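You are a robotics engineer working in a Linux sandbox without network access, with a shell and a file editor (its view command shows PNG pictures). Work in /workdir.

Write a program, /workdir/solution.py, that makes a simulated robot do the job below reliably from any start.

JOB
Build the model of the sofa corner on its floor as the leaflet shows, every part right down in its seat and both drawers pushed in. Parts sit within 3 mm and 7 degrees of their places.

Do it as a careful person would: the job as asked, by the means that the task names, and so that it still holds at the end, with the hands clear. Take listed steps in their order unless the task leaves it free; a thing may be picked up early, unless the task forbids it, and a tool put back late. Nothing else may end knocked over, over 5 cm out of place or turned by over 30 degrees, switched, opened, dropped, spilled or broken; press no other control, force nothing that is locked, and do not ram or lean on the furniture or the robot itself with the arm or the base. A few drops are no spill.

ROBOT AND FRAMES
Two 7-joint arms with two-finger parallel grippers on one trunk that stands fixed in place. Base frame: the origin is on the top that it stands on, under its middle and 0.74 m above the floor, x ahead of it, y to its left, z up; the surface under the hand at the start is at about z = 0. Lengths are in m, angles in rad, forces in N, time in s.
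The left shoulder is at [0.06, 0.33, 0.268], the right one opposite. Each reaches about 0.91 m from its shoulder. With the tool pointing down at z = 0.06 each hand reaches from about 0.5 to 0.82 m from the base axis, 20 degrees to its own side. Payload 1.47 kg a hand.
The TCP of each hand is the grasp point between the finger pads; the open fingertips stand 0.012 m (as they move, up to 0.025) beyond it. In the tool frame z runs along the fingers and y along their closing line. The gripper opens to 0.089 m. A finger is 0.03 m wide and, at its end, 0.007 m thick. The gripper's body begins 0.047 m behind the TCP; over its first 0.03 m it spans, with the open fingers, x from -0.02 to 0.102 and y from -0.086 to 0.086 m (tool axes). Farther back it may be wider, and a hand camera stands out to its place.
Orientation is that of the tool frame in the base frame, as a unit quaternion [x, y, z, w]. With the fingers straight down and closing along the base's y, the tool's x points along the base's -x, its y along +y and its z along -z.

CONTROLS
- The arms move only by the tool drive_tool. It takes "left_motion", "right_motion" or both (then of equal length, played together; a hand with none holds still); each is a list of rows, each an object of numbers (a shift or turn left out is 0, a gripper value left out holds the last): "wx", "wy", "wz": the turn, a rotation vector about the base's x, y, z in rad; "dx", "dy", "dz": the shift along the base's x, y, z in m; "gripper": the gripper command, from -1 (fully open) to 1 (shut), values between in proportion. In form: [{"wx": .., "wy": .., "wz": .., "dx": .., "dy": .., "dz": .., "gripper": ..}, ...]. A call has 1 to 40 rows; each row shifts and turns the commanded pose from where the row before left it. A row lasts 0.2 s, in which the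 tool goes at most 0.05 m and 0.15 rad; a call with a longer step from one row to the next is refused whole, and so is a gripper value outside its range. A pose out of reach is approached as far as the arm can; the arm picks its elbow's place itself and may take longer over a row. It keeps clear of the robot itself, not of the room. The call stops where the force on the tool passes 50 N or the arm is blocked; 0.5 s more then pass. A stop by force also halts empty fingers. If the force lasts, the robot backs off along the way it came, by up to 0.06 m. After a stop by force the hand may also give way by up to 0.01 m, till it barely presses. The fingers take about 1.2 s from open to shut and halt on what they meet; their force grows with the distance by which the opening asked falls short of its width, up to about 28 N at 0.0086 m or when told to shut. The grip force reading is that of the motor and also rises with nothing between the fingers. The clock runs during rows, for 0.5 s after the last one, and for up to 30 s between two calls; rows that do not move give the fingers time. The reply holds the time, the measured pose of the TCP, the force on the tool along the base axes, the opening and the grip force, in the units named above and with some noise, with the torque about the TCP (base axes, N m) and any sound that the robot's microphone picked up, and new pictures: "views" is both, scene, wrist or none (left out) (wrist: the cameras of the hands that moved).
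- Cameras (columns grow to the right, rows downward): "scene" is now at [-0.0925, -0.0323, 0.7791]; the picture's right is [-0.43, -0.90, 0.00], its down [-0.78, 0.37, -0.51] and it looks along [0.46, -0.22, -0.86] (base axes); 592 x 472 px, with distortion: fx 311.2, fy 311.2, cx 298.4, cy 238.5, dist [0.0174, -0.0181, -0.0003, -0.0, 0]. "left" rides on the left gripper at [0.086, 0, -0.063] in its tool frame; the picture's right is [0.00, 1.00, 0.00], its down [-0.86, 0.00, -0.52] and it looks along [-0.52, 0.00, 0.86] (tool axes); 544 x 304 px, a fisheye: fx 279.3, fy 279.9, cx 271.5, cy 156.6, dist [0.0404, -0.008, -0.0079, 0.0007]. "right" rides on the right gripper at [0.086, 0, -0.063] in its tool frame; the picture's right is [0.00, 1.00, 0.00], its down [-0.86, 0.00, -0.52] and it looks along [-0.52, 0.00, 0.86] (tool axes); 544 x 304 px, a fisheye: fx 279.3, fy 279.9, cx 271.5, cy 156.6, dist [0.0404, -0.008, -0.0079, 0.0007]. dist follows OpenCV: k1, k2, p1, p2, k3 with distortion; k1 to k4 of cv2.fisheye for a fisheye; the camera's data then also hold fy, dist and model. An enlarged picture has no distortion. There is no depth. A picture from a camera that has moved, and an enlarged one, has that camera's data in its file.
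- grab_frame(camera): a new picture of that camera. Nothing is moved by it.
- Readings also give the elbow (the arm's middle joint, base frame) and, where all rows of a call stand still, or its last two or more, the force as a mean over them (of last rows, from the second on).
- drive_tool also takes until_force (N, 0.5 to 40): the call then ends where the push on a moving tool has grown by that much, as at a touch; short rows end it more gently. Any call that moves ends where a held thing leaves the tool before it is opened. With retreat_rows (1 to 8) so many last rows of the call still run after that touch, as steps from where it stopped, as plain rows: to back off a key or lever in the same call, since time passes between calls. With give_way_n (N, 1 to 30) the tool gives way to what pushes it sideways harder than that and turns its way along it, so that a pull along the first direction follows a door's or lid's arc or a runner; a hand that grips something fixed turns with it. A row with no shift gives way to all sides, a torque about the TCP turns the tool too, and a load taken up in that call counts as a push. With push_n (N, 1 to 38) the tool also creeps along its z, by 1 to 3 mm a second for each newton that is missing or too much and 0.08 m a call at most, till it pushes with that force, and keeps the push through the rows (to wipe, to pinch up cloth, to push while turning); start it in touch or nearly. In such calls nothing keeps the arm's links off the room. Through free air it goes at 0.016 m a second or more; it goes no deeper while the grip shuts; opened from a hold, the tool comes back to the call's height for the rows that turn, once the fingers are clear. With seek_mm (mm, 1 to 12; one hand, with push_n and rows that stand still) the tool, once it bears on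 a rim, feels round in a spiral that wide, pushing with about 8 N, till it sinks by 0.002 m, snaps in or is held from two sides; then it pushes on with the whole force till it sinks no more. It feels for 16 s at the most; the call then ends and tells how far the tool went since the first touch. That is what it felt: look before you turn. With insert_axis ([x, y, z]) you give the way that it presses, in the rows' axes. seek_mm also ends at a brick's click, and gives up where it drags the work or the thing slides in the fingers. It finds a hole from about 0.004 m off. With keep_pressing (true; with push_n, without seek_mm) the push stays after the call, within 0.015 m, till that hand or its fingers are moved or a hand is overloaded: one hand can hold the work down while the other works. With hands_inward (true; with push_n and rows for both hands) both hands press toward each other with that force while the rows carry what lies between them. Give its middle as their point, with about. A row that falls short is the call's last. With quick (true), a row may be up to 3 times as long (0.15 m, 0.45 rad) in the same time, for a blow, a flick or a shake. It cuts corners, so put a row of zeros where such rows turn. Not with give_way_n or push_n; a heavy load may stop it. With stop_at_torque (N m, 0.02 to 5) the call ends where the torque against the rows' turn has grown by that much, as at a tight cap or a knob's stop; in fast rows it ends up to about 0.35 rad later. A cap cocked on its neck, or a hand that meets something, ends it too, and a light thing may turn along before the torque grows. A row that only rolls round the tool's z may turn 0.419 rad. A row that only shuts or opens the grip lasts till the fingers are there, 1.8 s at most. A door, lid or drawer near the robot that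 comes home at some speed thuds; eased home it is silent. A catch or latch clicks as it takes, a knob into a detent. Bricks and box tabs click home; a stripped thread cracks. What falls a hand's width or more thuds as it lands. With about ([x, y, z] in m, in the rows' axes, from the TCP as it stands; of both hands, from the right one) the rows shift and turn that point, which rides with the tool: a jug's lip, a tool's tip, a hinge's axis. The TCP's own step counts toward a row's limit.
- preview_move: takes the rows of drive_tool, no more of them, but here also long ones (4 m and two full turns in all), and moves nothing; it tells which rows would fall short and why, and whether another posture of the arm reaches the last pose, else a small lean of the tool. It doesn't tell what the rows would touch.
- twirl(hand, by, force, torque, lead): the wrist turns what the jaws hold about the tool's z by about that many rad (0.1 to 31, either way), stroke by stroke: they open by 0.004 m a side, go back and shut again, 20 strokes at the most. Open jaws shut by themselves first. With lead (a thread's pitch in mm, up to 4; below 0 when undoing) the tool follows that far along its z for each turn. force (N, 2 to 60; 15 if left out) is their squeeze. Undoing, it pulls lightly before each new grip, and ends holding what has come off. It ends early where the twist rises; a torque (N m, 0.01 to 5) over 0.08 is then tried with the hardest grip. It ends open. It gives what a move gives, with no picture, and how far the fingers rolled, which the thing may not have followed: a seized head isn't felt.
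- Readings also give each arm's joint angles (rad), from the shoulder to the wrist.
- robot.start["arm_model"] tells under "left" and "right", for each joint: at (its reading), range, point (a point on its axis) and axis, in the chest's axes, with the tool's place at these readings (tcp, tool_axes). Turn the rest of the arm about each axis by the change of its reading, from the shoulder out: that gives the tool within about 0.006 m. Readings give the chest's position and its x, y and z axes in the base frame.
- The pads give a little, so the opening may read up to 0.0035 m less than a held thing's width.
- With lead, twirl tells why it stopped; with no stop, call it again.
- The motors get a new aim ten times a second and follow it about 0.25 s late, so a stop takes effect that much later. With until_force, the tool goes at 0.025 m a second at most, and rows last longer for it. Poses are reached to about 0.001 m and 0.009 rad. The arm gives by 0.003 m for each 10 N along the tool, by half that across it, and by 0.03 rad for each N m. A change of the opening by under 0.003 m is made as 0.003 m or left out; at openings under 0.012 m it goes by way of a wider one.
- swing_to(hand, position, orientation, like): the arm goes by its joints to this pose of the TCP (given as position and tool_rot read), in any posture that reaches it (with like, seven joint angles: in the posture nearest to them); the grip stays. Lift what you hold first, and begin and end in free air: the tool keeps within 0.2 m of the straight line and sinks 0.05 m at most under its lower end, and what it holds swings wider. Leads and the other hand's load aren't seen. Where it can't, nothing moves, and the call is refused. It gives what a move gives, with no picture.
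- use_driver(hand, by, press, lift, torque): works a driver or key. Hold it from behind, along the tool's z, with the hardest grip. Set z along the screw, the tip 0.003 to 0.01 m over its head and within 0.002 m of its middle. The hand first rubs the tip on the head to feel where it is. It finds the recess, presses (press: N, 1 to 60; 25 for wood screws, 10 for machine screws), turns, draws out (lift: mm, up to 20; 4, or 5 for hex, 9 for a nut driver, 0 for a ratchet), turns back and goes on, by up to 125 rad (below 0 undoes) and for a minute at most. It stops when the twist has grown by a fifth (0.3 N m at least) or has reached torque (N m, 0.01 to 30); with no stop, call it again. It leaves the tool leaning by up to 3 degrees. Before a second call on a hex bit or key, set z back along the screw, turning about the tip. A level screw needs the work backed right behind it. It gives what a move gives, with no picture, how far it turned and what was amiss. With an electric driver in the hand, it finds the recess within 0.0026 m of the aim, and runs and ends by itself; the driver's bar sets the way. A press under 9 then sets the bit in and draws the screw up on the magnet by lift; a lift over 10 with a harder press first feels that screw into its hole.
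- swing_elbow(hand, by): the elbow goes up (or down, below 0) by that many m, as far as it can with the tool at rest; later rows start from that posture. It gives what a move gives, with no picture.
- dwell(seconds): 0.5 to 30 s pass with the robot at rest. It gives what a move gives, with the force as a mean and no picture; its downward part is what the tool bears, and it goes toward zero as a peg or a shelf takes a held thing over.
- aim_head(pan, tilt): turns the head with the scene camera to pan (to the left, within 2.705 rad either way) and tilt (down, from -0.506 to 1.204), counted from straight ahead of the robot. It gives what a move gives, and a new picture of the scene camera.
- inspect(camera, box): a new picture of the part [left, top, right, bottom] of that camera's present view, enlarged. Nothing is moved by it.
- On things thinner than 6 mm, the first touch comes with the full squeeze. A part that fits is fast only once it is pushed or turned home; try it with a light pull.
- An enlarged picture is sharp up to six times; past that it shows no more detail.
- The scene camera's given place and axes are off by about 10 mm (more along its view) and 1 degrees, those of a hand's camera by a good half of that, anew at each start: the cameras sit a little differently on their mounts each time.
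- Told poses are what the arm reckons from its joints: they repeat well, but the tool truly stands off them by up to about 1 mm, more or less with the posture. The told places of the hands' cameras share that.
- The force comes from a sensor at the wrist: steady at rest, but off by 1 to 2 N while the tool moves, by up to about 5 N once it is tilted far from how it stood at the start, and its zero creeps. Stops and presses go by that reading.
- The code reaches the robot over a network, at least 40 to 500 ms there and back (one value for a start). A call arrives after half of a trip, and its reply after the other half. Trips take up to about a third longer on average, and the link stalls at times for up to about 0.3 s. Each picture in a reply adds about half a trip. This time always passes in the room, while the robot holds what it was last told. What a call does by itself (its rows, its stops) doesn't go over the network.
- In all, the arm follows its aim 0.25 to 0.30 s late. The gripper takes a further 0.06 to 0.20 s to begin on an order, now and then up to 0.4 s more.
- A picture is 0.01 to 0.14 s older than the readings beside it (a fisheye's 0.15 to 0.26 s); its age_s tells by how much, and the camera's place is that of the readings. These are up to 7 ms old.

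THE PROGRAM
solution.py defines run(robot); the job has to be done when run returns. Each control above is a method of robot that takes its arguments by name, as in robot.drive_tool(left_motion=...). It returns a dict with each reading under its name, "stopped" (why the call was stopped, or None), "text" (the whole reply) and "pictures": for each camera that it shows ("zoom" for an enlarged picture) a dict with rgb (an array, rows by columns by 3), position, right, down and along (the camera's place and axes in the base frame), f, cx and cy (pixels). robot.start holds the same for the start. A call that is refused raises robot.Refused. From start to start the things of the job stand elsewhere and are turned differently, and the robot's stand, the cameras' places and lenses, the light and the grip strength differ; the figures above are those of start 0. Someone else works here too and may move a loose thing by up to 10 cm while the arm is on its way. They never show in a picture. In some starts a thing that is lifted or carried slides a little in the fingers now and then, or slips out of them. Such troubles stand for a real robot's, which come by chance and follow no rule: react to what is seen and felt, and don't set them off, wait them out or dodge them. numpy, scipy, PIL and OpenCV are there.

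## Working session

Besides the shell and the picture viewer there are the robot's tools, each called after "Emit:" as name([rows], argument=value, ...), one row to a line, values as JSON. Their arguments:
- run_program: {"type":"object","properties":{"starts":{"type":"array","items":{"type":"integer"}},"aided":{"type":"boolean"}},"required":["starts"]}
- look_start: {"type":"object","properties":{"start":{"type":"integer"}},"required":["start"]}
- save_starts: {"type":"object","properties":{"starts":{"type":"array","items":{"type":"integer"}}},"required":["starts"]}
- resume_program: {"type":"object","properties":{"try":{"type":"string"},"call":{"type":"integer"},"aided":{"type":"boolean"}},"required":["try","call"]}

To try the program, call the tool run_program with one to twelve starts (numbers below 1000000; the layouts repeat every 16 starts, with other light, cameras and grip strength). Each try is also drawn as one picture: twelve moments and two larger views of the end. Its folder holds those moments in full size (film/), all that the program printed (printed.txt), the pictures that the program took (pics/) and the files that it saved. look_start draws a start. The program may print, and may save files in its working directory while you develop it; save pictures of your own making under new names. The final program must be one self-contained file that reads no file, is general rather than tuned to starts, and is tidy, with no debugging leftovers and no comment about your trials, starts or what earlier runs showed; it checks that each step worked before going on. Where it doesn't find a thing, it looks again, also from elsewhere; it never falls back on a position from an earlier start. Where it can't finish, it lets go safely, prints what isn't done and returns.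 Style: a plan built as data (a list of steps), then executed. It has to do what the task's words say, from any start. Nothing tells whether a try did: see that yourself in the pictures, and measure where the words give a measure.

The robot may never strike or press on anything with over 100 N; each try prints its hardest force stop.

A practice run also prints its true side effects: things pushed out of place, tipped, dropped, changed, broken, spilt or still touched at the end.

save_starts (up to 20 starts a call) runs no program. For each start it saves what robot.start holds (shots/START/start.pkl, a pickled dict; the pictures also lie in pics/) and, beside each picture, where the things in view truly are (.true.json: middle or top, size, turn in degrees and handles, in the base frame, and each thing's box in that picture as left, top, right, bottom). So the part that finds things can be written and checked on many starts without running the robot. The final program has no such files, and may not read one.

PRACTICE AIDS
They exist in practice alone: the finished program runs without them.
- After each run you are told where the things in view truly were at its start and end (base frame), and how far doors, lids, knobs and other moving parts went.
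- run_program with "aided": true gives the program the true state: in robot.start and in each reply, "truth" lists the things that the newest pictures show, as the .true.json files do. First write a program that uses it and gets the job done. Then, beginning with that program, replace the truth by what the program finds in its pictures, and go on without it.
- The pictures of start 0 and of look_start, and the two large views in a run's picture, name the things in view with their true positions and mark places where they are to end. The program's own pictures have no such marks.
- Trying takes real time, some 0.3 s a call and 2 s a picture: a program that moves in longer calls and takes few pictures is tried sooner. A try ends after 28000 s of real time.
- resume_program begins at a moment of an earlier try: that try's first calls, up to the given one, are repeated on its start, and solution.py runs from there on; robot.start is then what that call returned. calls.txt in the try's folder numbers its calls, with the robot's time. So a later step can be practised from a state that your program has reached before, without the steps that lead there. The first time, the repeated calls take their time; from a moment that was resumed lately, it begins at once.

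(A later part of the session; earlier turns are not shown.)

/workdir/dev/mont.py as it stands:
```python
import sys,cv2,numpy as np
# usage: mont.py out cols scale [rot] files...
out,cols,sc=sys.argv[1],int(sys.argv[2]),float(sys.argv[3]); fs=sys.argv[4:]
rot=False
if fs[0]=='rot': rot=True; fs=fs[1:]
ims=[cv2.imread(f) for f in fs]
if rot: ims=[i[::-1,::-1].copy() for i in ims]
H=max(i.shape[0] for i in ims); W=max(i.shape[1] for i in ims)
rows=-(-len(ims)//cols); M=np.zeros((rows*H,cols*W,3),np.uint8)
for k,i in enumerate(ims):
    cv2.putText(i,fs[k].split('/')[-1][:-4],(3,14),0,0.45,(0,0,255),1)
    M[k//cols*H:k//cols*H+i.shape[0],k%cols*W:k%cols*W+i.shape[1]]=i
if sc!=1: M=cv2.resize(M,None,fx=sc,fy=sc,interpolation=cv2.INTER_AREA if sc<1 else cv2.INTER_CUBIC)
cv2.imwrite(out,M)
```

Emit:
run_program(starts=[94,99,101])

```text
start 94: the program ran to its end; ended at 1505 s after 900 calls; force stops 0; side effects: none; picture: runs/064_start94/film.png
truly, at the start (base frame, m): model sofa leg middle [0.478, -0.164, 0.02], turned -134.0 degrees; model sofa leg middle [0.24, 0.171, 0.02], turned -30.0 degrees; model sofa leg middle [0.016, -0.125, 0.02], turned -117.0 degrees; model sofa leg middle [0.117, 0.175, 0.02], turned -114.0 degrees; model sofa base middle [0.319, 0.091, 0.012], turned 95.0 degrees; model seat pad middle [0.164, 0.239, 0.007], turned -59.0 degrees; model armrest middle [0.386, 0.189, 0.016], turned 178.0 degrees; model seat pad middle [0.108, 0.075, 0.007], turned 175.0 degrees; model armrest middle [0.481, -0.099, 0.016], turned -157.0 degrees; model sofa back middle [0.465, 0.111, 0.025], turned 5.0 degrees; model table trestle middle [0.151, -0.412, 0.025], turned -103.0 degrees; model table trestle middle [0.31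, -0.543, 0.025], turned -91.0 degrees; model table top middle [0.121, -0.626, 0.005], turned -47.0 degrees; model lamp stand middle [0.38, -0.482, 0.056], turned -46.0 degrees; model lampshade middle [0.288, -0.783, 0.014], turned -41.0 degrees; model sideboard middle [0.335, -0.593, 0.039], turned -6.0 degrees
truly, at the end (base frame, m): model sofa leg middle [0.324, -0.154, 0.039], turned -150.0 degrees; model sofa leg middle [0.324, -0.286, 0.039], turned -135.0 degrees; model sofa base middle [0.341, -0.22, 0.064], turned -90.0 degrees; model seat pad middle [0.332, -0.187, 0.075], turned -90.0 degrees; model armrest middle [0.332, -0.295, 0.084], turned 90.0 degrees; model seat pad middle [0.332, -0.253, 0.075], turned 90.0 degrees; model armrest middle [0.333, -0.144, 0.084], turned -90.0 degrees; model sofa back middle [0.362, -0.221, 0.093], turned -90.0 degrees; model table trestle middle [0.246, -0.252, 0.045], turned 90.0 degrees; model table trestle middle [0.246, -0.188, 0.045], turned -90.0 degrees; model table top middle [0.246, -0.219, 0.067], turned 90.0 degrees; model lamp stand middle [0.362, -0.1, 0.076], turned 44.0 degrees; model lampshade middle [0.363, -0.1, 0.134], turned 32.0 degrees; model sideboard middle [0.366, -0.373, 0.059], turned -90.0 degrees; model drawer middle [0.358, -0.349, 0.076], turned -91.0 degrees; model drawer middle [0.357, -0.396, 0.076], turned -90.0 degrees
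left 5 [0.17 0.15 0.23 0.23 0.25]
right 6 [0.39 0.16 0.21 0.23 0.88 0.27]
front right leg: the leg has shifted in the fingers.
front right leg: the leg may have toppled.
left seat pad: the pad has shifted in the fingers.
left seat pad: the pad may have toppled.
On the way with the back: the right arm was stopped: stopped in row 4 (right hand): the held thing left the tool; the commanded pose is now the measured one.
sofa back: the back slipped out of the fingers.
lamp stand: the lamp stand is not clearly seen in its seat.
left drawer: the drawer has been moved.
737 s
The model is built.

start 99: the program ran to its end; ended at 1829 s after 975 calls; force stops 0; side effects: none; picture: runs/064_start99/film.png
truly, at the start (base frame, m): model sofa leg middle [0.446, 0.23, 0.02], turned 29.0 degrees; model sofa leg middle [0.079, 0.167, 0.02], turned 50.0 degrees; model sofa leg middle [0.121, 0.23, 0.02], turned -71.0 degrees; model sofa leg middle [0.449, 0.315, 0.02], turned 83.0 degrees; model sofa base middle [0.294, 0.256, 0.012], turned -96.0 degrees; model seat pad middle [0.388, 0.433, 0.007], turned -112.0 degrees; model armrest middle [0.56, 0.263, 0.016], turned 63.0 degrees; model seat pad middle [0.382, 0.192, 0.007], turned 87.0 degrees; model armrest middle [0.548, 0.323, 0.016], turned -32.0 degrees; model sofa back middle [0.478, 0.116, 0.025], turned 94.0 degrees; model table trestle middle [0.16, -0.243, 0.025], turned -129.0 degrees; model table trestle middle [0.287, -0.282, 0.025], turned -109.0 degrees; model table top middle [0.069, -0.143, 0.005], turned -85.0 degrees; model lamp stand middle [0.281, -0.48, 0.056], turned -138.0 degrees; model lampshade middle [0.196, -0.323, 0.014], turned -139.0 degrees; model sideboard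 middle [0.586, -0.373, 0.039], turned -85.0 degrees
truly, at the end (base frame, m): model sofa leg middle [0.323, 0.046, 0.039], turned 29.0 degrees; model sofa leg middle [0.324, -0.086, 0.039], turned 67.0 degrees; model sofa base middle [0.341, -0.021, 0.064], turned -90.0 degrees; model seat pad middle [0.333, -0.054, 0.075], turned -90.0 degrees; model armrest middle [0.333, -0.096, 0.084], turned 90.0 degrees; model seat pad middle [0.332, 0.012, 0.075], turned 90.0 degrees; model armrest middle [0.332, 0.054, 0.084], turned -90.0 degrees; model sofa back middle [0.361, -0.021, 0.093], turned -90.0 degrees; model table trestle middle [0.247, -0.052, 0.045], turned 90.0 degrees; model table trestle middle [0.246, 0.012, 0.045], turned -90.0 degrees; model table top middle [0.246, -0.021, 0.067], turned -90.0 degrees; model lamp stand middle [0.362, 0.099, 0.076], turned -48.0 degrees; model lampshade middle [0.362, 0.099, 0.134], turned -154.0 degrees; model sideboard middle [0.366, -0.172, 0.059], turned -90.0 degrees; model drawer middle [0.358, -0.148, 0.076], turned -89.0 degrees; model drawer middle [0.358, -0.196, 0.076], turned -91.0 degrees
left 5 [0.74 0.29 0.21 0.39 0.27]
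right 6 [0.14 0.33 0.44 0.15 0.18 0.18]
sofa base: the base is not where it was seen.
left trestle: the trestle is not clearly seen in its seat.
On the way with the sideboard: the right arm was stopped: stopped in row 5 (right hand): the held thing left the tool; the commanded pose is now the measured one.
sideboard: the sideboard slipped out of the fingers.
right drawer: the drawer is not clearly seen in its seat.
872 s
The model is built.

start 101: the program ran to its end; ended at 1944 s after 1136 calls; force stops 0; side effects: none; picture: runs/064_start101/film.png
truly, at the start (base frame, m): model sofa leg middle [0.227, 0.218, 0.02], turned -65.0 degrees; model sofa leg middle [0.112, -0.18, 0.02], turned 147.0 degrees; model sofa leg middle [0.046, -0.182, 0.02], turned -52.0 degrees; model sofa base middle [0.413, 0.233, 0.012], turned 156.0 degrees; model seat pad middle [0.426, -0.187, 0.007], turned 154.0 degrees; model armrest middle [0.122, 0.11, 0.016], turned 60.0 degrees; model seat pad middle [0.248, 0.021, 0.007], turned -133.0 degrees; model armrest middle [0.299, -0.061, 0.016], turned -56.0 degrees; model sofa back middle [0.376, 0.062, 0.025], turned -104.0 degrees; model table trestle middle [0.177, -0.526, 0.025], turned -68.0 degrees; model table trestle middle [0.177, -0.609, 0.025], turned -79.0 degrees; model table top middle [0.032, -0.531, 0.005], turned -64.0 degrees; model lamp stand middle [0.147, -0.687, 0.056], turned 134.0 degrees; model lampshade middle [0.421, -0.486, 0.014], turned -96.0 degrees; model sideboard middle [0.27, -0.552, 0.039], turned -176.0 degrees; model drawer middle [0.271, -0.687, 0.01], turned 113.0 degrees
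truly, at the end (base frame, m): model sofa leg middle [0.308, -0.336, 0.039], turned -139.0 degrees; model sofa leg middle [0.274, -0.204, 0.039], turned 177.0 degrees; model sofa leg middle [0.273, -0.336, 0.039], turned -144.0 degrees; model sofa base middle [0.291, -0.271, 0.064], turned -90.0 degrees; model seat pad middle [0.283, -0.239, 0.075], turned 90.0 degrees; model armrest middle [0.282, -0.196, 0.084], turned -90.0 degrees; model seat pad middle [0.282, -0.304, 0.075], turned 90.0 degrees; model armrest middle [0.283, -0.346, 0.084], turned -90.0 degrees; model sofa back middle [0.312, -0.271, 0.093], turned -90.0 degrees; model table trestle middle [0.196, -0.302, 0.045], turned -90.0 degrees; model table trestle middle [0.197, -0.237, 0.045], turned 90.0 degrees; model table top middle [0.196, -0.269, 0.067], turned 90.0 degrees; model lamp stand middle [0.312, -0.15, 0.076], turned -106.0 degrees; model lampshade middle [0.311, -0.151, 0.134], turned -35.0 degrees; model sideboard middle [0.316, -0.422, 0.059], turned -90.0 degrees; model drawer middle [0.308, -0.398, 0.076], turned -90.0 degrees
left 5 [0.23 0.39 0.39 0.28 0.31]
right 4 [0.45 0.56 0.13 0.28]
On the way with the back: the right arm was stopped: stopped in row 5 (right hand): the held thing left the tool; the commanded pose is now the measured one.
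sofa back: the back slipped out of the fingers.
right trestle: the trestle is not where it was seen.
On the way with the table top: the right arm was stopped: stopped in row 5 (right hand): the held thing left the tool; the commanded pose is now the measured one.
table top: the table top slipped out of the fingers.
On the way with the drawer: the right arm was stopped: stopped in row 28 (right hand): the held thing left the tool; the commanded pose is now the measured one.
left drawer: the drawer slipped out of the fingers.
left drawer: the drawer may have toppled.
right drawer: the drawer is not clearly seen in its seat.
1009 s
The model is built.
```

```bash
cd /workdir; rm -f pics/m.png; R=runs/063; python dev/mont.py pics/m.png 3 0.8 rot ${R}_start94/pics/{529,535,541}_zoom.png ${R}_start99/pics/{599,605,612}_zoom.png; cat ${R}_start94/pics/529_zoom.json; echo; sed -n 1,208p src/e_robot.py
```

```text
{"position": [0.1373, -0.2891, 0.263], "right": [-0.4685, 0.8835, -0.0023], "down": [0.7539, 0.4011, 0.5204], "along": [0.4606, 0.242, -0.854], "f": 364.4, "cx": 271.8, "cy": 271.2, "age_s": 0.187}


# ---------------------------------------------------------------------------
# The robot: arms, cameras and head
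# ---------------------------------------------------------------------------

ROW_KEYS = ("dx", "dy", "dz", "wx", "wy", "wz")
CAMERA_PLACE = (0.086, 0.0, -0.063)
PARK_BEARING = 2.0
TRUNK = [capsule((0, 0, -0.05), (0, 0, 0.08), 0.052), block((-120, 66), (-26, 26), (40, 130), 5),
         capsule((0, 0, 0.1), (-0.135, 0, 0.6), 0.04)]


class Trouble(Exception):
    """Something went otherwise than planned. blame lists the stances, as (arm, tool frame), at which it did."""

    def __init__(self, what, blame=()):
        super().__init__(what)
        self.blame = list(blame)


class Refusal(Trouble):
    """The robot would not carry out a call."""


class Disturbed(Trouble):
    """What is built may have been moved."""


class Lost(Trouble):
    """A part is not where it was thought to be."""

    def __init__(self, thing, how, blame=()):
        super().__init__(f"the {thing.kind.name} {how}", blame)
        self.thing = thing


def step_between(a, b):
    return np.r_[b[:3, 3] - a[:3, 3], turn_of(b @ inv(a))]


def stepped(T, step):
    return frame(T[:3, 3] + step[:3], Rotation.from_rotvec(step[3:]).as_matrix() @ T[:3, :3])


def as_rows(frames):
    return [dict(zip(ROW_KEYS, map(float, step_between(a, b)))) for a, b in zip(frames, frames[1:])]


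def paced(frames, pace):
    """Frames along the same way, spaced so that no row is longer than pace."""
    steps = np.array([step_between(a, b) for a, b in zip(frames, frames[1:])])
    rows = np.maximum(norm(steps[:, :3], axis=1) / pace, norm(steps[:, 3:], axis=1) / 0.13)
    marks = np.r_[0, np.cumsum(rows + 1e-9)]
    places = np.interp(np.linspace(0, marks[-1], int(np.ceil(marks[-1])) + 1), marks, np.arange(len(marks)))
    index = np.minimum(places.astype(int), len(steps) - 1)
    return [stepped(frames[i], (place - i) * steps[i]) for i, place in zip(index, places)]


def box_around(view, pixel, width, height):
    """A box of pixels about this one that lies within the picture."""
    half = np.minimum(np.array([width, height]) / 2, view.size / 2)
    middle = np.clip(pixel, half, view.size - half)
    return [int(round(v)) for v in (*(middle - half), *(middle + half))]


class Arm:
    """One arm with its hand and camera. aim is the tool frame that it was last told."""

    def __init__(self, rig, name):
        start = rig.robot.start
        self.rig, self.name = rig, name
        self.chain = Chain(start["arm_model"][name], frame(start["chest position"], np.array(start["chest axes"]).T))
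        self.parking = self.chain.poised(np.sign(self.chain.foot[1]) * PARK_BEARING)
        self.parked = False
        self.aim = self.tool
        self.lens = View(start["pictures"][name])
        self.mount = frame(CAMERA_PLACE, (inv(self.tool) @ self.lens.told)[:3, :3])
        self.fix, self.table_tint = np.eye(4), None
        self.offsets = []
        self.centres = [0.0]    # where on the closing line the camera has seen the middles of gripped parts

    def read(self, key):
        return self.rig.reading[f"{self.name}_{key}"]

    @property
    def tool(self):
        return frame(self.read("position"), Rotation.from_quat(self.read("tool_rot")).as_matrix())

    @property
    def q(self):
        return np.array(self.read("joint angles"))

    @property
    def gap(self):
        return self.read("finger_gap")

    @property
    def force(self):
        return np.array(self.read("ft_force"))

    def play(self, rows, **options):
        """Run rows; returns why they were stopped, if they were."""
        self.parked = False
        stopped = self.rig.call("drive_tool", **{f"{self.name}_motion": rows}, **options)["stopped"]
        for row in rows:
            self.aim = stepped(self.aim, np.array([row.get(key, 0.0) for key in ROW_KEYS]))
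        lag = step_between(self.aim, self.tool)
        astray = stopped or "push_n" in options or norm(lag[:3]) > 3 * MM or norm(lag[3:]) > 0.03
        self.aim = stepped(self.aim, lag * (1.0 if astray else 0.2))
        return stopped

    def drive(self, *stretches, pace=0.045, rest=1, grip=None, **options):
        """Go along stretches of tool frames, with a halt between them; returns why it stopped short, if it did."""
        rows, at = [], self.aim
        for stretch in stretches:
            frames = paced([at, *np.reshape(stretch, (-1, 4, 4))], pace)
            if np.abs(frames[-1] - at).max() > 1e-4:
                rows += [{}] * bool(rows) + as_rows(frames)
            at = frames[-1]
        rows += [{}] * max(rest, not rows)
        if grip is not None:
            rows[0] = {**rows[0], "gripper": float(np.clip(1 - 2 * grip / OPEN, -1, 1))}
        for first in range(0, len(rows), 40):
            stopped = self.play(rows[first:first + 40], **options)
            if stopped:
                return stopped
        return None

    def set_gap(self, gap):
        self.play([{"gripper": float(np.clip(1 - 2 * gap / OPEN, -1, 1))}])

    def can_follow(self, frames):
        """Whether the robot itself finds this way open."""
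        reply = self.rig.call("preview_move", **{f"{self.name}_motion": as_rows([self.aim, *frames])})
        if "fall short" in reply["text"]: say("preview", reply["text"][:700].replace("\n", "|"))
        return "fall short" not in reply["text"]

    def swing(self, posture, splits=2):
        """Go to a posture by the joints, in shorter swings where the robot finds no way for a long one."""
        T = self.chain.forward(posture)[0][0]
        self.parked = False
        try:
            stopped = self.rig.call("swing_to", hand=self.name, position=T[:3, 3].tolist(), like=posture.tolist(),
                                    orientation=Rotation.from_matrix(T[:3, :3]).as_quat().tolist())["stopped"]
        except Refusal:
            if not splits:
                raise
            self.swing(self.chain.poised((self.q[0] + posture[0]) / 2 * self.chain.sense, (self.q[6] + posture[6]) / 2), splits - 1)
            return self.swing(posture, splits - 1)
        self.aim = self.tool
        if stopped:
            raise Trouble(f"the {self.name} arm was stopped: {stopped}")

    def camera(self, tool):
        return tool @ self.mount @ self.fix

    def picture(self, middle, radius):
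        """An enlarged picture from the hand that takes in a ball about this point."""
        local = apply(inv(self.camera(self.tool)), middle)
        width = np.clip(2 * self.lens.focal[0] * radius / norm(local), self.lens.size[0] / 6, self.lens.size[0] / 1.5)
        box = box_around(self.lens, self.lens.pixel(local), width, 40)
        picture = self.rig.call("inspect", camera=self.name, box=box)["pictures"]["zoom"]
        self.offsets.append(picture["position"] - apply(self.tool, CAMERA_PLACE))
        view = View({**picture, "position": picture["position"] - np.mean(self.offsets, 0)}, self.fix)
        view.tool = view.told @ inv(self.mount)
        view.cover = [(Shape([box_with_margin(r) for r in finger_ranges(self.gap)]), view.tool)]
        view.bounds[1, 1] = np.clip(view.centre[1] + 0.68 * view.focal[1], 0, view.size[1] - 1)     # the hand's body lies beyond
        return view

    def wide_picture(self):
        return self.picture(apply(self.camera(self.tool), (0, 0, 0.4)), 1.0)


def box_with_margin(ranges):
    x, y, z = np.array(ranges, float)
    return box(x + (-1, 1), y + (-0.3, 0.3), z + (-1, 0))


class Rig:
    """The robot and its newest readings."""

    def __init__(self, robot):
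        self.robot, self.reading = robot, robot.start
        self.arms = [Arm(self, "left"), Arm(self, "right")]
        self.head = View(robot.start["pictures"]["scene"])
        self.head_fix, self.table_tint = np.eye(4), None

    def call(self, control, **arguments):
        try:
            reply = getattr(self.robot, control)(**arguments)
        except self.robot.Refused as refusal:
            raise Refusal(f"{control} was refused: {refusal}") from refusal
        if "left_position" in reply:
            self.reading = reply
        return reply

    def other(self, arm):
        return self.arms[arm is self.arms[0]]

    def turn_head(self, pan, tilt):
        self.head = View(self.call("aim_head", pan=pan, tilt=tilt)["pictures"]["scene"], self.head_fix)
        return self.head

    def picture(self, middle, zoom):
        """An enlarged picture from the head."""
        box = box_around(self.head, self.head.project(middle), *self.head.size / zoom)
        return View(self.call("inspect", camera="scene", box=box)["pictures"]["zoom"], self.head_fix)
```

View /workdir/pics/m.png

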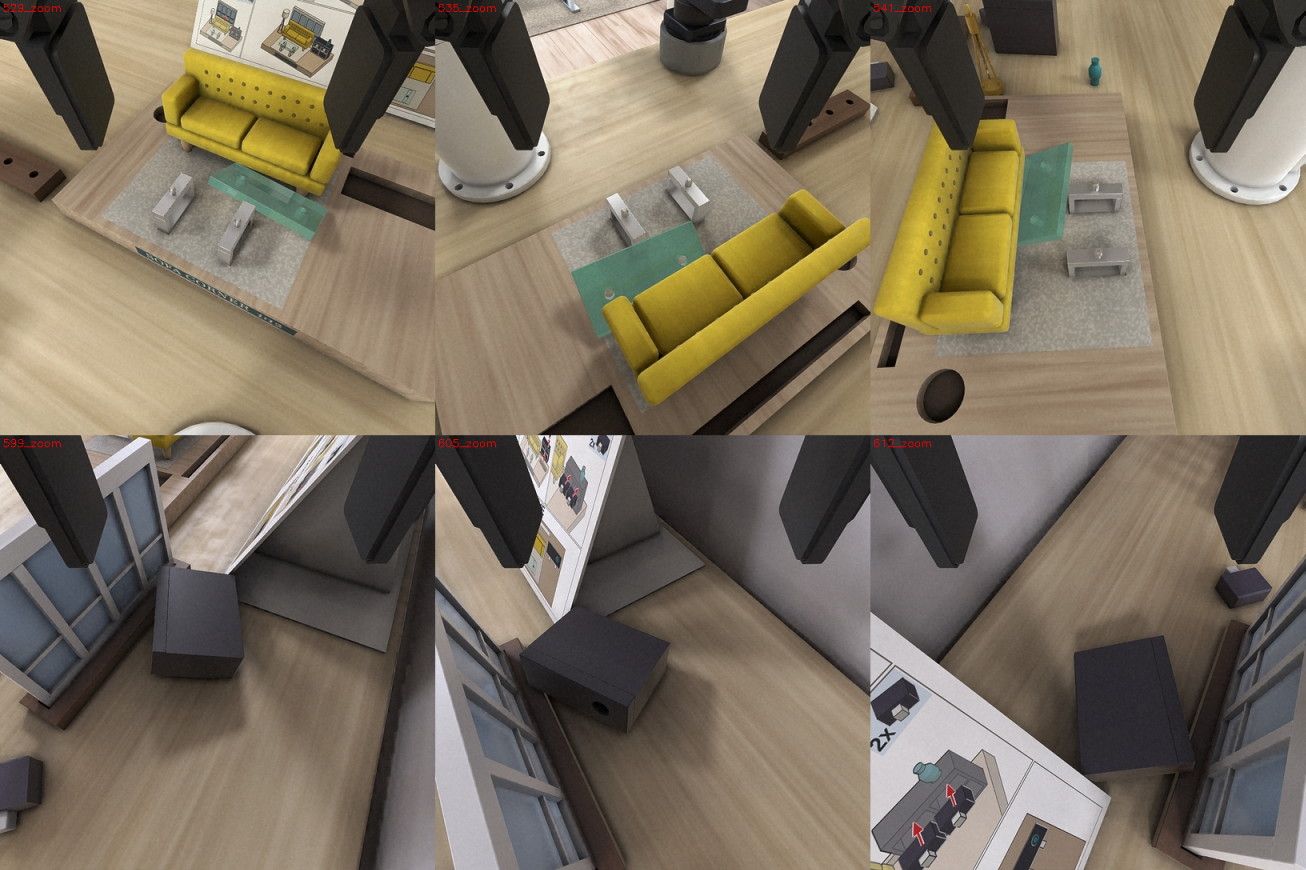

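```bash
cd /workdir; rm -f pics/m.png; R=runs/063_start101; ls $R/pics/*.png | sort -t/ -k4 -n | sed 's/.*\///; s/.png//' | sed -n 30,70p | tr '\n' ' '; python dev/mont.py pics/m.png 4 0.6 rot $R/pics/{217,239,245,252,259,265,271,290,296,303}_zoom.png; sed -n 205,290p $R/calls.txt | tr '\n' ';'; grep -n "leg" runs/064_start101/log.txt | head -40 | cut -c1-200
```

```text
089_zoom 090_zoom 095_zoom 099_zoom 104_zoom 108_zoom 114_zoom 119_zoom 123_zoom 128_zoom 132_zoom 137_zoom 141_zoom 145_zoom 151_zoom 152_zoom 158_zoom 161_zoom 168_zoom 176_zoom 177_zoom 183_zoom 186_zoom 193_zoom 201_zoom 202_zoom 207_zoom 210_zoom 217_zoom 239_zoom 245_zoom 252_zoom 259_zoom 265_zoom 271_zoom 290_zoom 296_zoom 303_zoom 307_scene 308_zoom 309_zoom 205 369.7 s drive_tool;206 372.9 s swing_to;207 373.1 s preview_move;208 375.0 s drive_tool;209 375.1 s inspect;210 375.4 s preview_move;211 376.6 s drive_tool;212 378.5 s swing_to;213 378.7 s preview_move;214 380.7 s drive_tool;215 380.7 s inspect;216 381.0 s preview_move;217 382.2 s drive_tool;218 385.6 s swing_to;219 385.8 s preview_move;220 388.0 s drive_tool;221 388.0 s inspect;222 418.1 s preview_move;223 419.4 s drive_tool;224 421.6 s swing_to;225 421.7 s preview_move;226 423.9 s drive_tool;227 423.9 s inspect;228 424.2 s preview_move;229 425.4 s drive_tool;230 427.4 s swing_to;231 427.5 s preview_move;232 429.9 s drive_tool;233 429.9 s inspect;234 430.3 s preview_move;235 431.5 s drive_tool;236 433.3 s swing_to;237 433.4 s preview_move;238 437.0 s drive_tool;239 437.0 s inspect;240 467.1 s preview_move;241 470.1 s drive_tool;242 475.9 s swing_to;243 476.0 s preview_move;244 479.6 s drive_tool;245 479.6 s preview_move;246 481.4 s drive_tool;247 483.5 s drive_tool;248 489.4 s drive_tool;249 490.8 s drive_tool;250 491.0 s preview_move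;251 492.9 s drive_tool;252 494.9 s swing_to;253 495.1 s preview_move;254 503.6 s drive_tool;255 506.8 s drive_tool;256 506.8 s inspect;257 507.2 s preview_move;258 509.7 s drive_tool;259 512.4 s swing_to;260 512.6 s preview_move;261 514.9 s drive_tool;262 515.0 s inspect;263 515.2 s preview_move;264 516.4 s drive_tool;265 519.2 s swing_to;266 519.4 s preview_move;267 521.7 s drive_tool;268 521.8 s inspect;269 522.0 s preview_move;270 523.1 s drive_tool;271 528.3 s swing_to;272 530.3 s aim_head;273 530.4 s inspect;274 530.5 s inspect;275 530.6 s inspect;276 530.7 s inspect;277 532.8 s aim_head;278 532.9 s inspect;279 533.0 s inspect;280 533.0 s inspect;281 533.1 s inspect;282 539.4 s swing_to;283 539.5 s preview_move;284 541.1 s drive_tool;285 541.1 s inspect;286 542.8 s swing_to;287 542.9 s preview_move;288 544.5 s drive_tool;289 544.5 s inspect;290 546.3 s swing_to;7:found leg rack [169.79  -5.77   8.  ] [0. 0. 1.] 90.04 ([0.64, 0.62, 0.44, 0.64, 0.42], 0.86)
20:found leg [  45.62 -182.19   19.5 ] [0. 0. 1.] -0.00 ([0.64, 0.61, 0.63, 0.64, 0.64], 0.94)
21:found leg [ 111.2 -180.7   19.5] [0. 0. 1.] 0.00 ([0.44, 0.62, 0.58, 0.6, 0.58], 0.84)
22:found leg [227.47 217.33  19.5 ] [0. 0. 1.] 0.00 ([0.46, 0.54, 0.6, 0.61, 0.67], 0.82)
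23:found leg [81.09 26.13 19.5 ] [0. 0. 1.] 0.00 ([0.61, 0.5, 0.62, 0.39, 0.61], 0.82)
24:== rear left leg t 159.30 141
25:seat L leg from [  46. -182.   20.] w13 t-0/-0 m9/9 h[0, 0, 18] so22 to [ 306.61 -203.75   20.  ] [0. 0. 1.]
26:look leg [-0.09  0.8   0.  ] 0.00 0.88 1.00
28:held leg [-0.05 -0.02  0.05  0.19 -1.79  0.03] 0.99
33:== rear right leg t 219.80 162
34:seat R leg from [227. 217.  20.] w13 t-0/-0 m9/9 h[0, 0, 18] so22 to [ 306.71 -335.75   20.  ] [0. 0. 1.]
35:look leg [-0.16  0.42  0.  ] -0.00 0.89 1.00
37:held leg [-0.03 -0.02  0.09  0.19 -1.8   0.04] 1.00
42:== front left leg t 265.40 187
43:seat L leg from [ 111. -181.   20.] w13 t-0/-0 m9/9 h[0, 0, 18] so22 to [ 272.61 -203.78   20.  ] [0. 0. 1.]
44:look leg [0.53 0.41 0.  ] -0.00 0.88 1.00
46:held leg [-0.07 -0.01  0.02 -0.13 -1.6   0.05] 0.97
51:== front right leg t 302.30 204
52:shove L leg from [81. 26. 20.] w0 t-37/-37 m0/0 h[-4, 32, 4] so0 to [ 96.09 -63.87   0.  ] [0. 0. 1.]
53:== front right leg t 354.70 264
54:found leg [ 79.84 -31.18  19.5 ] [0. 0. 1.] -0.00 ([0.71, 0.65, 0.6], 0.9)
55:== front right leg t 390.90 280
56:seat L leg from [ 80. -31.  20.] w13 t-30/-30 m9/9 h[0, 7, 20] so22 to [ 272.71 -335.78   20.  ] [0. 0. 1.]
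57:look leg [-0.12  0.32  0.  ] -0.00 0.95 1.00
59:held leg [-0.02 -0.05  0.02 -0.35 -0.06  0.43] 0.98
172:review leg 0.00/0.00 0.00/0.00 0.00/0.00 0.00/0.00 0.00/0.00 0.00/0.00 [0. 0. 0.]
173:review leg 0.00/0.00 0.00/0.00 0.00/0.00 0.00/0.00 0.00/0.00 0.00/0.00 [0. 0. 0.]
174:review leg 0.00/0.00 0.00/0.00 0.00/0.00 0.00/0.00 0.00/0.00 0.00/0.00 [0. 0. 0.]
175:review leg 0.00/0.00 0.00/0.00 0.00/0.00 0.00/0.00 0.00/0.00 0.00/0.00 [0. 0. 0.]
275:review leg 0.00/0.00 0.00/0.00 0.00/0.00 0.00/0.00 0.00/0.00 0.00/0.00 [0. 0. 0.]
276:review leg 0.00/0.00 0.00/0.00 0.00/0.00 0.00/0.00 0.00/0.00 0.00/0.00 [0. 0. 0.]
277:review leg 0.00/0.00 0.00/0.00 0.00/0.00 0.00/0.00 0.00/0.00 0.00/0.00 [0. 0. 0.]
278:review leg 0.00/0.00 0.00/0.00 0.00/0.00 0.00/0.00 0.00/0.00 0.00/0.00 [0. 0. 0.]
343:review leg 0.00/0.00 0.00/0.00 0.00/0.00 0.00/0.00 0.00/0.00 0.00/0.00 [0. 0. 0.]
344:review leg 0.00/0.00 0.00/0.00 0.00/0.00 0.00/0.00 0.00/0.00 0.00/0.00 [0. 0. 0.]
345:review leg 0.00/0.00 0.00/0.00 0.00/0.00 0.00/0.00 0.00/0.00 0.00/0.00 [0. 0. 0.]
346:review leg 0.00/0.00 0.00/0.00 0.00/0.00 0.00/0.00 0.00/0.00 0.00/0.00 [0. 0. 0.]
372:review leg 0.00/0.00 0.00/0.00 0.00/0.00 0.00/0.00 0.00/0.00 0.00/0.00 [0. 0. 0.]
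373:review leg 0.00/0.00 0.00/0.00 0.00/0.00 0.00/0.00 0.00/0.00 0.00/0.00 [0. 0. 0.]
374:review leg 0.00/0.00 0.00/0.00 0.00/0.00 0.00/0.00 0.00/0.00 0.00/0.00 [0. 0. 0.]
```

View /workdir/pics/m.png

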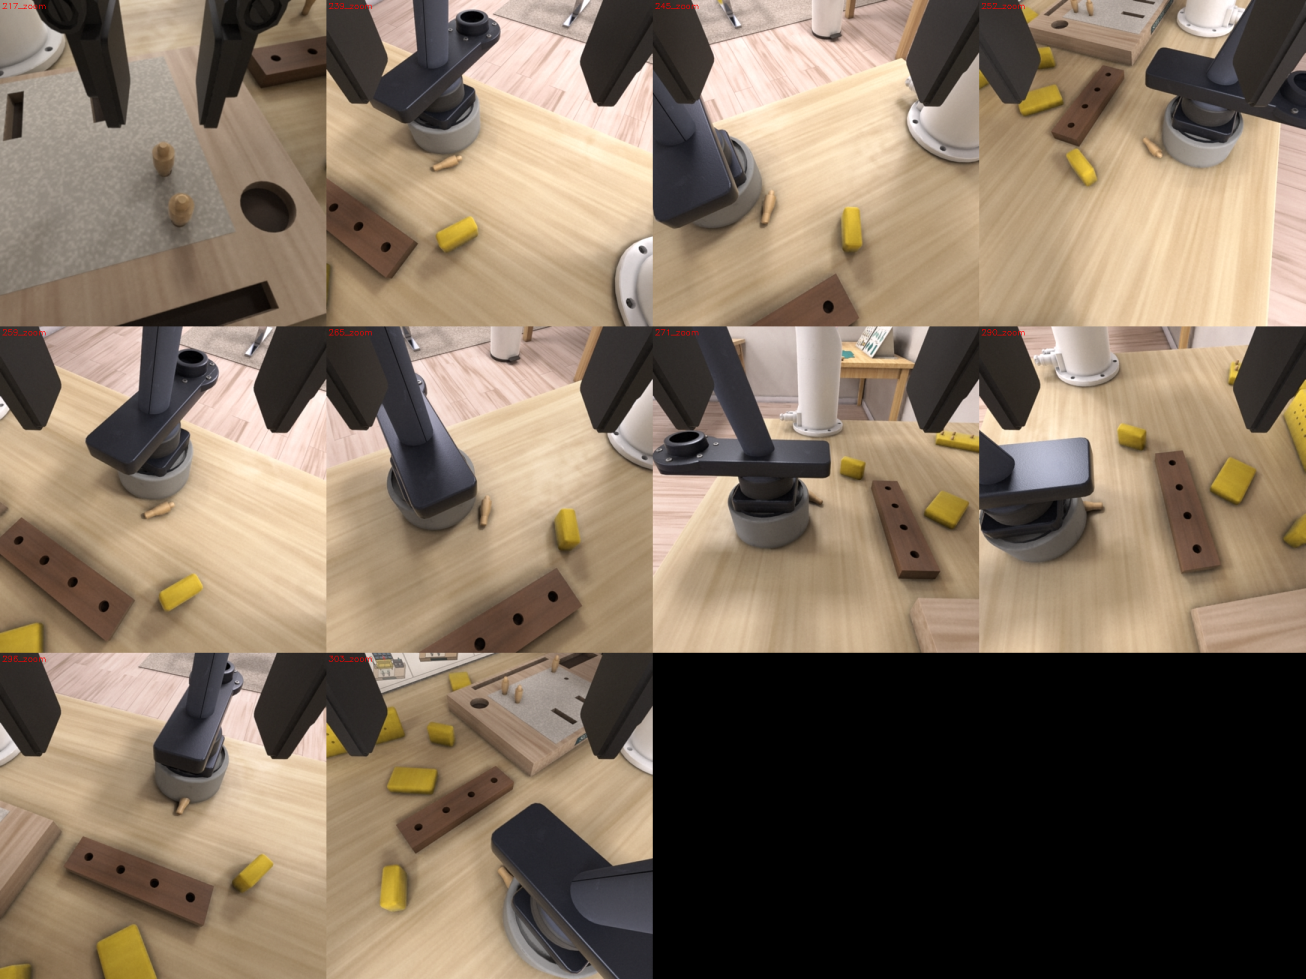

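```bash
cd /workdir; for f in runs/*_start{5,21,37,53,69,85}/log.txt; do echo $f; grep -n -A4 "== front right leg" $f | grep -v "^--" | cut -c1-170 | head -12; done 2>/dev/null | tail -60; for s in 53 69; do cat runs/0[45]*_start$s/printed.txt | head; done; ls runs/064_start101/state* | head -8; sed -n 1,202p src/g_moves.py
```

```text
runs/027_start5/log.txt
62:== front right leg t 324.90 474
63-carry R from [81. 27. 20.] w13 t-30/-30 m9/9 h[0, -2, 23] so22
64-look leg [ 0.51 -1.03  0.  ] -0.00 0.94 1.00
65-grip 12.70 13.00 [ 0.27  0.8  -0.15] 0.00 0.77 0.63
66-held leg still [ 0.01 -0.09  0.09  0.44  0.35  0.31] 0.86 moved [ -0.04  -0.08   1.06   1.25 -68.04   0.56] 0.94
runs/035_start21/log.txt
55:== front right leg t 322.90 695
runs/040_start37/log.txt
52:== front right leg t 326.20 626
53-None None to None None
54-TROUBLE the leg can't be taken as it was seen
55:== front right leg t 326.20 745
56-found leg [81.68 27.67 19.5 ] [0. 0. 1.] -0.00 ([0.55, 0.56, 0.61], 0.92)
57:== front right leg t 394.30 776
58-seat R leg from [82. 28. 19.] w13 t-30/-30 m9/9 h[0, 10, 21] so22 to [ 273.27 -335.47   20.  ] [0. 0. 1.]
59-look leg [ 0.3 -1.2  0. ] -0.00 0.97 1.00
60-grip 12.70 13.00 [-0.59  0.16  0.16  3.25  0.43 -0.74] 0.33 0.95 0.71
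61-held leg [-0.07  0.01 -0.11 -0.04 -1.52 -0.06] 0.83 [-0.53 -0.02] 0.87 [   3.15 -111.54] 0.94
runs/041_start37/log.txt
runs/042_start37/log.txt
runs/044_start37/log.txt
runs/045_start53/log.txt
53:== front right leg t 329.30 674
54-None None to None None
55-TROUBLE the leg can't be taken as it was seen
56:== front right leg t 329.30 814
57-found leg [81.41 26.13 19.5 ] [0. 0. 1.] 0.00 ([0.53, 0.55, 0.6], 0.89)
58:== front right leg t 395.50 858
59-seat R leg from [81. 26. 19.] w13 t-30/-30 m9/9 h[0, 10, 21] so22 to [ 272.99 -336.43   20.  ] [0. 0. 1.]
60-look leg [2.01 0.76 0.  ] -0.00 0.94 1.00
61-grip 12.70 13.00 [-0.55  0.23  0.57 -3.21  2.12 -1.16] 0.01 0.93 0.70
62-held leg [-0.03 -0.07 -0.02  0.   -0.48  0.71] 0.93
runs/046_start69/log.txt
57:== front right leg t 344.50 525
58-seat R leg from [82. 27. 20.] w13 t-30/-30 m9/9 h[0, 10, 21] so22 to [ 273.12 -336.33   20.  ] [0. 0. 1.]
59-look leg [0.59 0.17 0.  ] 0.00 0.96 1.00
60-grip 12.80 13.00 [ 0.61  0.11  0.11 -2.42  0.57 -0.58] 0.05 0.96 0.70
61-held leg [-0.05 -0.07 -0.1  -0.06 -1.33  0.61] 0.92
runs/048_start69/log.txt
runs/060_start85/log.txt
51:== front right leg t 323.50 342
52-seat R leg from [227. 218.  20.] w13 t-0/-0 m9/9 h[0, 0, 18] so22 to [ 273.05 -336.12   20.  ] [0. 0. 1.]
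53-look leg [0.25 0.18 0.  ] 0.00 0.90 1.00
54-grip 12.90 13.00 [-0.63  0.17 -0.23 -2.46  0.78 -0.1 ] 0.03 0.95 0.66
55-held leg [-0.03  0.    0.05 -0.09 -1.42  0.02] 0.99
left 5 [0.29 0.22 0.25 0.37 0.28]
right 4 [0.35 0.37 0.17 0.32]
front right leg: the leg can't be taken as it was seen.
sofa back: the base doesn't look as it did.
lamp stand: the lamp stand is not clearly seen in its seat.
window: it needs a closer look.
1700 s
The model is built.
left 5 [0.27 0.61 0.42 0.27 0.32]
right 4 [0.33 0.24 0.35 0.4 ]
right trestle: the trestle is not where it was seen.
1085 s
The model is built.
left 5 [0.31 0.77 0.5  0.26 0.3 ]
right 4 [0.39 0.22 0.23 0.31]
325 s
The model is built.
runs/064_start101/state_1050.9.pkl
runs/064_start101/state_1085.5.pkl
runs/064_start101/state_1117.1.pkl
runs/064_start101/state_1149.4.pkl
runs/064_start101/state_1184.4.pkl
runs/064_start101/state_1212.2.pkl
runs/064_start101/state_1239.2.pkl
runs/064_start101/state_1268.3.pkl


# ---------------------------------------------------------------------------
# What stands on the table, and the arms' ways through it
# ---------------------------------------------------------------------------

TABLE = block((-500, 1500), (-1500, 1500), (-100, 0))
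UNKNOWN_HEIGHT = 160    # mm: how tall things are taken to be until they are known
UPWARD, ACROSS, DOWNWARD = slice(0, 7), slice(6, 31), slice(30, 37)


def pointing_down(position, yaw, tilt=0.0):
    """A tool frame whose camera looks toward yaw; tilt raises its view."""
    return upright(*position, yaw) @ frame(turn=(0, -tilt, 0)) @ DOWN


def ways(foot, start, goal):
    """Paths from one tool frame to another, cheapest first: up, round the arm's foot at one height, and down."""
    along = np.r_[np.zeros(6), np.linspace(0, 1, 25), np.ones(6)]
    ends = np.array([start[:3, 3], goal[:3, 3]]) - foot
    bearing = np.interp(along, (0, 1), np.arctan2(ends[:, 1], ends[:, 0]))
    radius = np.interp(along, (0, 1), norm(ends[:, :2], axis=1))
    short = yaw_of(goal @ inv(start))
    options = []
    for turn in (short, short - np.copysign(2 * np.pi, short)):
        rest = turn_of(upright(0, 0, 0, -turn) @ goal @ inv(start))
        turns = Rotation.from_rotvec(np.outer(along, turn * UP)) * Rotation.from_rotvec(np.outer(along, rest))
        path = np.tile(np.eye(4), (len(along), 1, 1))
        path[:, :3, :3] = turns.as_matrix() @ start[:3, :3]
        low, high = np.sort(ends[:, 2])
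        levels = [(low + rise, 0.1 - rise / 4) for rise in (0, 0.03, 0.06, 0.11) if low + rise < high - 0.02]
        levels += [(high + rise, rise) for rise in (0, 0.025, 0.05, 0.09, 0.14, 0.21)]
        for (level, rise), bulge in itertools.product(levels, (0, 0.08, -0.08, 0.16)):
            r = radius + bulge * np.sqrt(np.abs(np.sin(np.pi * along)))
            z = np.interp(np.arange(len(along)), (0, 6, 30, 36), (ends[0, 2], level, level, ends[1, 2]))
            path[:, :3, 3] = foot + np.c_[r * np.cos(bearing), r * np.sin(bearing), z]
            options.append((rise + 0.6 * abs(bulge) + 0.04 * abs(turn), path.copy()))
    return np.array([path for _, path in sorted(options, key=lambda option: option[0])])


class Room:
    """The things known to be on the table, and the blocks of what is only to be kept clear of."""

    def __init__(self, rig):
        self.things, self.bounds, self.fixtures = [], [], [TABLE, *TRUNK]
        self.fixtures += [arm.chain.column for arm in rig.arms]
        self.wall, self.sides = 1500, (0, 0)
        self.sought = []        # parts that have to be looked for again
        self.losses = []        # parts as they were thought to stand when they were looked for

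    def forget(self, things):
        self.things = [thing for thing in self.things if thing not in things]
        self.sought = [thing for thing in self.sought if thing not in things]

    def of(self, kind):
        return [thing for thing in self.things if thing.kind is kind]

    def loose(self, kind=None):
        """The parts of the model, or those of one kind, that are not in their seats."""
        return [thing for thing in self.things if thing.kind.grips and not thing.seated and kind in (None, thing.kind)]

    def times_lost(self, thing):
        return sum(other.kind is thing.kind and alike(other, thing, 10 * MM, 20 * DEG) for other in self.losses)

    @property
    def floor(self):
        return self.of(FLOOR)[0]

    def blocks(self, without=()):
        return [*self.fixtures, *self.bounds, *(b for t in self.things if t not in without for b in t.blocks)]

    def filled(self, kind):
        """The blocks in which no part of this kind can lie: less the depth of the floor's seats, and the margin before the leaflet."""
        left_out = self.sought + self.of(WINDOW_RACK) * (kind is WINDOW)
        back = {FLOOR: upright(0, 0, -10 * MM), LEAFLET: upright(0, 15 * MM)}
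        things = [Thing(t.kind, t.pose @ back.get(t.kind, np.eye(4))) for t in self.things if t not in left_out]
        return [*self.fixtures, *(b for t in things for b in t.blocks)]

    def fence(self):
        """Keep clear of the wall, and of whatever stands to either side of the known things."""
        ahead, across, _ = np.vstack([thing.corners for thing in self.things if not thing.seated]).T / MM
        self.sides = min(self.sides[0], across.min() - 65), max(self.sides[1], across.max() + 65)
        self.wall = max(self.wall, ahead.max() + 5)
        self.bounds = [block((self.wall, 1500), (-1500, 1500), (0, 1500))]
        for side in (-1500, self.sides[0]), (self.sides[1], 1500):
            self.bounds += [block((-100, self.wall), side, (0, UNKNOWN_HEIGHT)), block((self.wall - 150, self.wall), side, (0, 280))]

    def add_wall(self, leaflet):
        self.wall = apply(leaflet.pose, (0, 0.175, 0))[0] / MM
        self.bounds = [block((self.wall, 1500), (-1500, 1500), (0, 1500))]

    def supports(self):
        """The things with a flat top on which a part can come to lie."""
        return [t for t in self.things if t.kind in (FLOOR, LEG_RACK, WINDOW_RACK) or t.seated and t.kind in (BASE, PAD, TOP, SIDEBOARD)]

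    def cover(self, without=()):
        return [(t.kind.shape, t.pose) for t in self.things if t not in without and t not in self.sought]


class Mover:
    """Plans and makes the arms' moves. One arm works while the other is parked."""

    def __init__(self, rig, room):
        self.rig, self.room = rig, room

    def robot_blocks(self, arm):
        """The trunk, the parked arm, and this one's own column."""
        other = self.rig.other(arm)
        parked = np.vstack([other.chain.links(other.parking)[0],
                            carried(other.chain.forward(other.parking)[0][0], hand_blocks(OPEN))])
        parked[1:, 4, 0] += 0.008
        return [*TRUNK, *parked, arm.chain.column]

    def obstacles(self, arm, without=()):
        return [*self.room.blocks(without), *self.robot_blocks(arm)]

    def arm_room(self, arm, q, obstacles):
        """The least of the links' clearance and of the joints' leeway (0.1 rad counting as 0.01 m)."""
        flat = q.reshape(-1, 7)
        links = clearance(arm.chain.links(flat)[:, 4:], obstacles) - 0.004
        return np.minimum(links, 0.1 * (arm.chain.leeway(flat) - 0.03)).reshape(q.shape[:-1])

    def routes(self, arm, start, q, goal, gap=OPEN, load=None):
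        """The open paths to a tool frame with their last postures. load is a thing and its pose in the tool frame."""
        obstacles = self.obstacles(arm, load[:1] if load else ())
        paths = ways(arm.chain.foot, start, goal)
        aside = np.minimum(*(norm(paths[..., :2, 3] - end[:2, 3], axis=2) for end in (start, goal)))
        need = np.full(aside.shape, 1 * MM)
        need[:, ACROSS] = np.minimum(3 * MM + 0.3 * aside[:, ACROSS], 12 * MM)
        room = clearance(carried(paths, hand_blocks(gap)), obstacles) - need
        room[:, :6] -= np.minimum(room[:, :1] - 1 * MM, 0)
        if load:
            cargo = carried(paths[:, 6:] @ load[1], load[0].kind.bulk)
            room[:, 6:] = np.minimum(room[:, 6:], clearance(cargo, obstacles) - need[:, 6:])
        paths = paths[room.min(1) >= 0]
        if not len(paths):
            return []
        postures, miss = arm.chain.follow(paths, q)
        room = self.arm_room(arm, postures, obstacles)
        good = (miss < 1 * MM) & (room[:, -1] >= 0) & (room.min(1) >= np.minimum(room[:, 0] - 2 * MM, 0))
        return list(zip(paths[good], postures[good, -1]))

    def go(self, arm, goal, gap=OPEN, load=None):
        """Bring the tool to a frame; False if there is no way."""
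        self.park(self.rig.other(arm))
        for path, _ in self.routes(arm, arm.aim, arm.q, goal, gap, load)[:6]:
            if arm.can_follow(path[1:]):
                stopped = arm.drive(path[UPWARD], path[ACROSS], path[DOWNWARD], rest=2, pace=0.03 if load else 0.045,
                                    grip=None if load else gap)
                if stopped:
                    raise Trouble(f"the {arm.name} arm was stopped: {stopped}")
                return True
        return False

    def rise(self, arm):
        """Bring the empty hand up to where it can swing."""
        high = arm.chain.forward(arm.chain.above(arm.aim))[0][0]
        climb = high[2, 3] - arm.aim[2, 3]
        if climb < 0.02:
            return
        if norm((arm.aim[:3, 3] - arm.chain.foot)[:2]) > 0.3 and arm.can_follow([raised(arm.aim, climb)]):
            arm.drive(raised(arm.aim, climb), rest=0)
        elif not self.go(arm, high, arm.gap):
            arm.drive(raised(shifted(arm.aim, -0.06 * arm.aim[:3, 2]), 0.08), rest=0)

    def approaches(self, arm, goal, gap):
        """The routes to a tool frame from the poised posture above it."""
        above = arm.chain.above(goal)
        return self.routes(arm, arm.chain.forward(above)[0][0], above, goal, gap)

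    def visit(self, arm, goal, gap=OPEN):
        """Bring the empty hand to a tool frame from a fresh posture above it; False if there is no way."""
        if not self.approaches(arm, goal, gap):
            return False
        self.park(self.rig.other(arm))
        self.rise(arm)
        arm.swing(arm.chain.above(goal))
        if self.go(arm, goal, gap):
            return True
        arm.set_gap(gap)        # the robot's preview takes the fingers as they stand
        return self.go(arm, goal, gap)

    def line(self, arm, start, q, goal):
        """The posture at the end of a straight move, or None if the arm can't make it."""
        path = np.array(paced([start, goal], 0.02))
        postures, miss = arm.chain.follow(path[None], q)
        return postures[0, -1] if miss[0] < 1 * MM and self.arm_room(arm, postures, self.obstacles(arm)).min() >= 0 else None

    def park(self, arm):
        if not arm.parked:
            self.rise(arm)
            arm.swing(arm.parking)
            arm.parked = True

    def park_both(self):
        """Park first the arm that has less far to go."""
        for arm in sorted(self.rig.arms, key=lambda a: abs(a.q[0] - a.parking[0])):
            self.park(arm)

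    @property
    def working_arms(self):
        return [arm for arm in self.rig.arms if arm.table_tint is not None]
```

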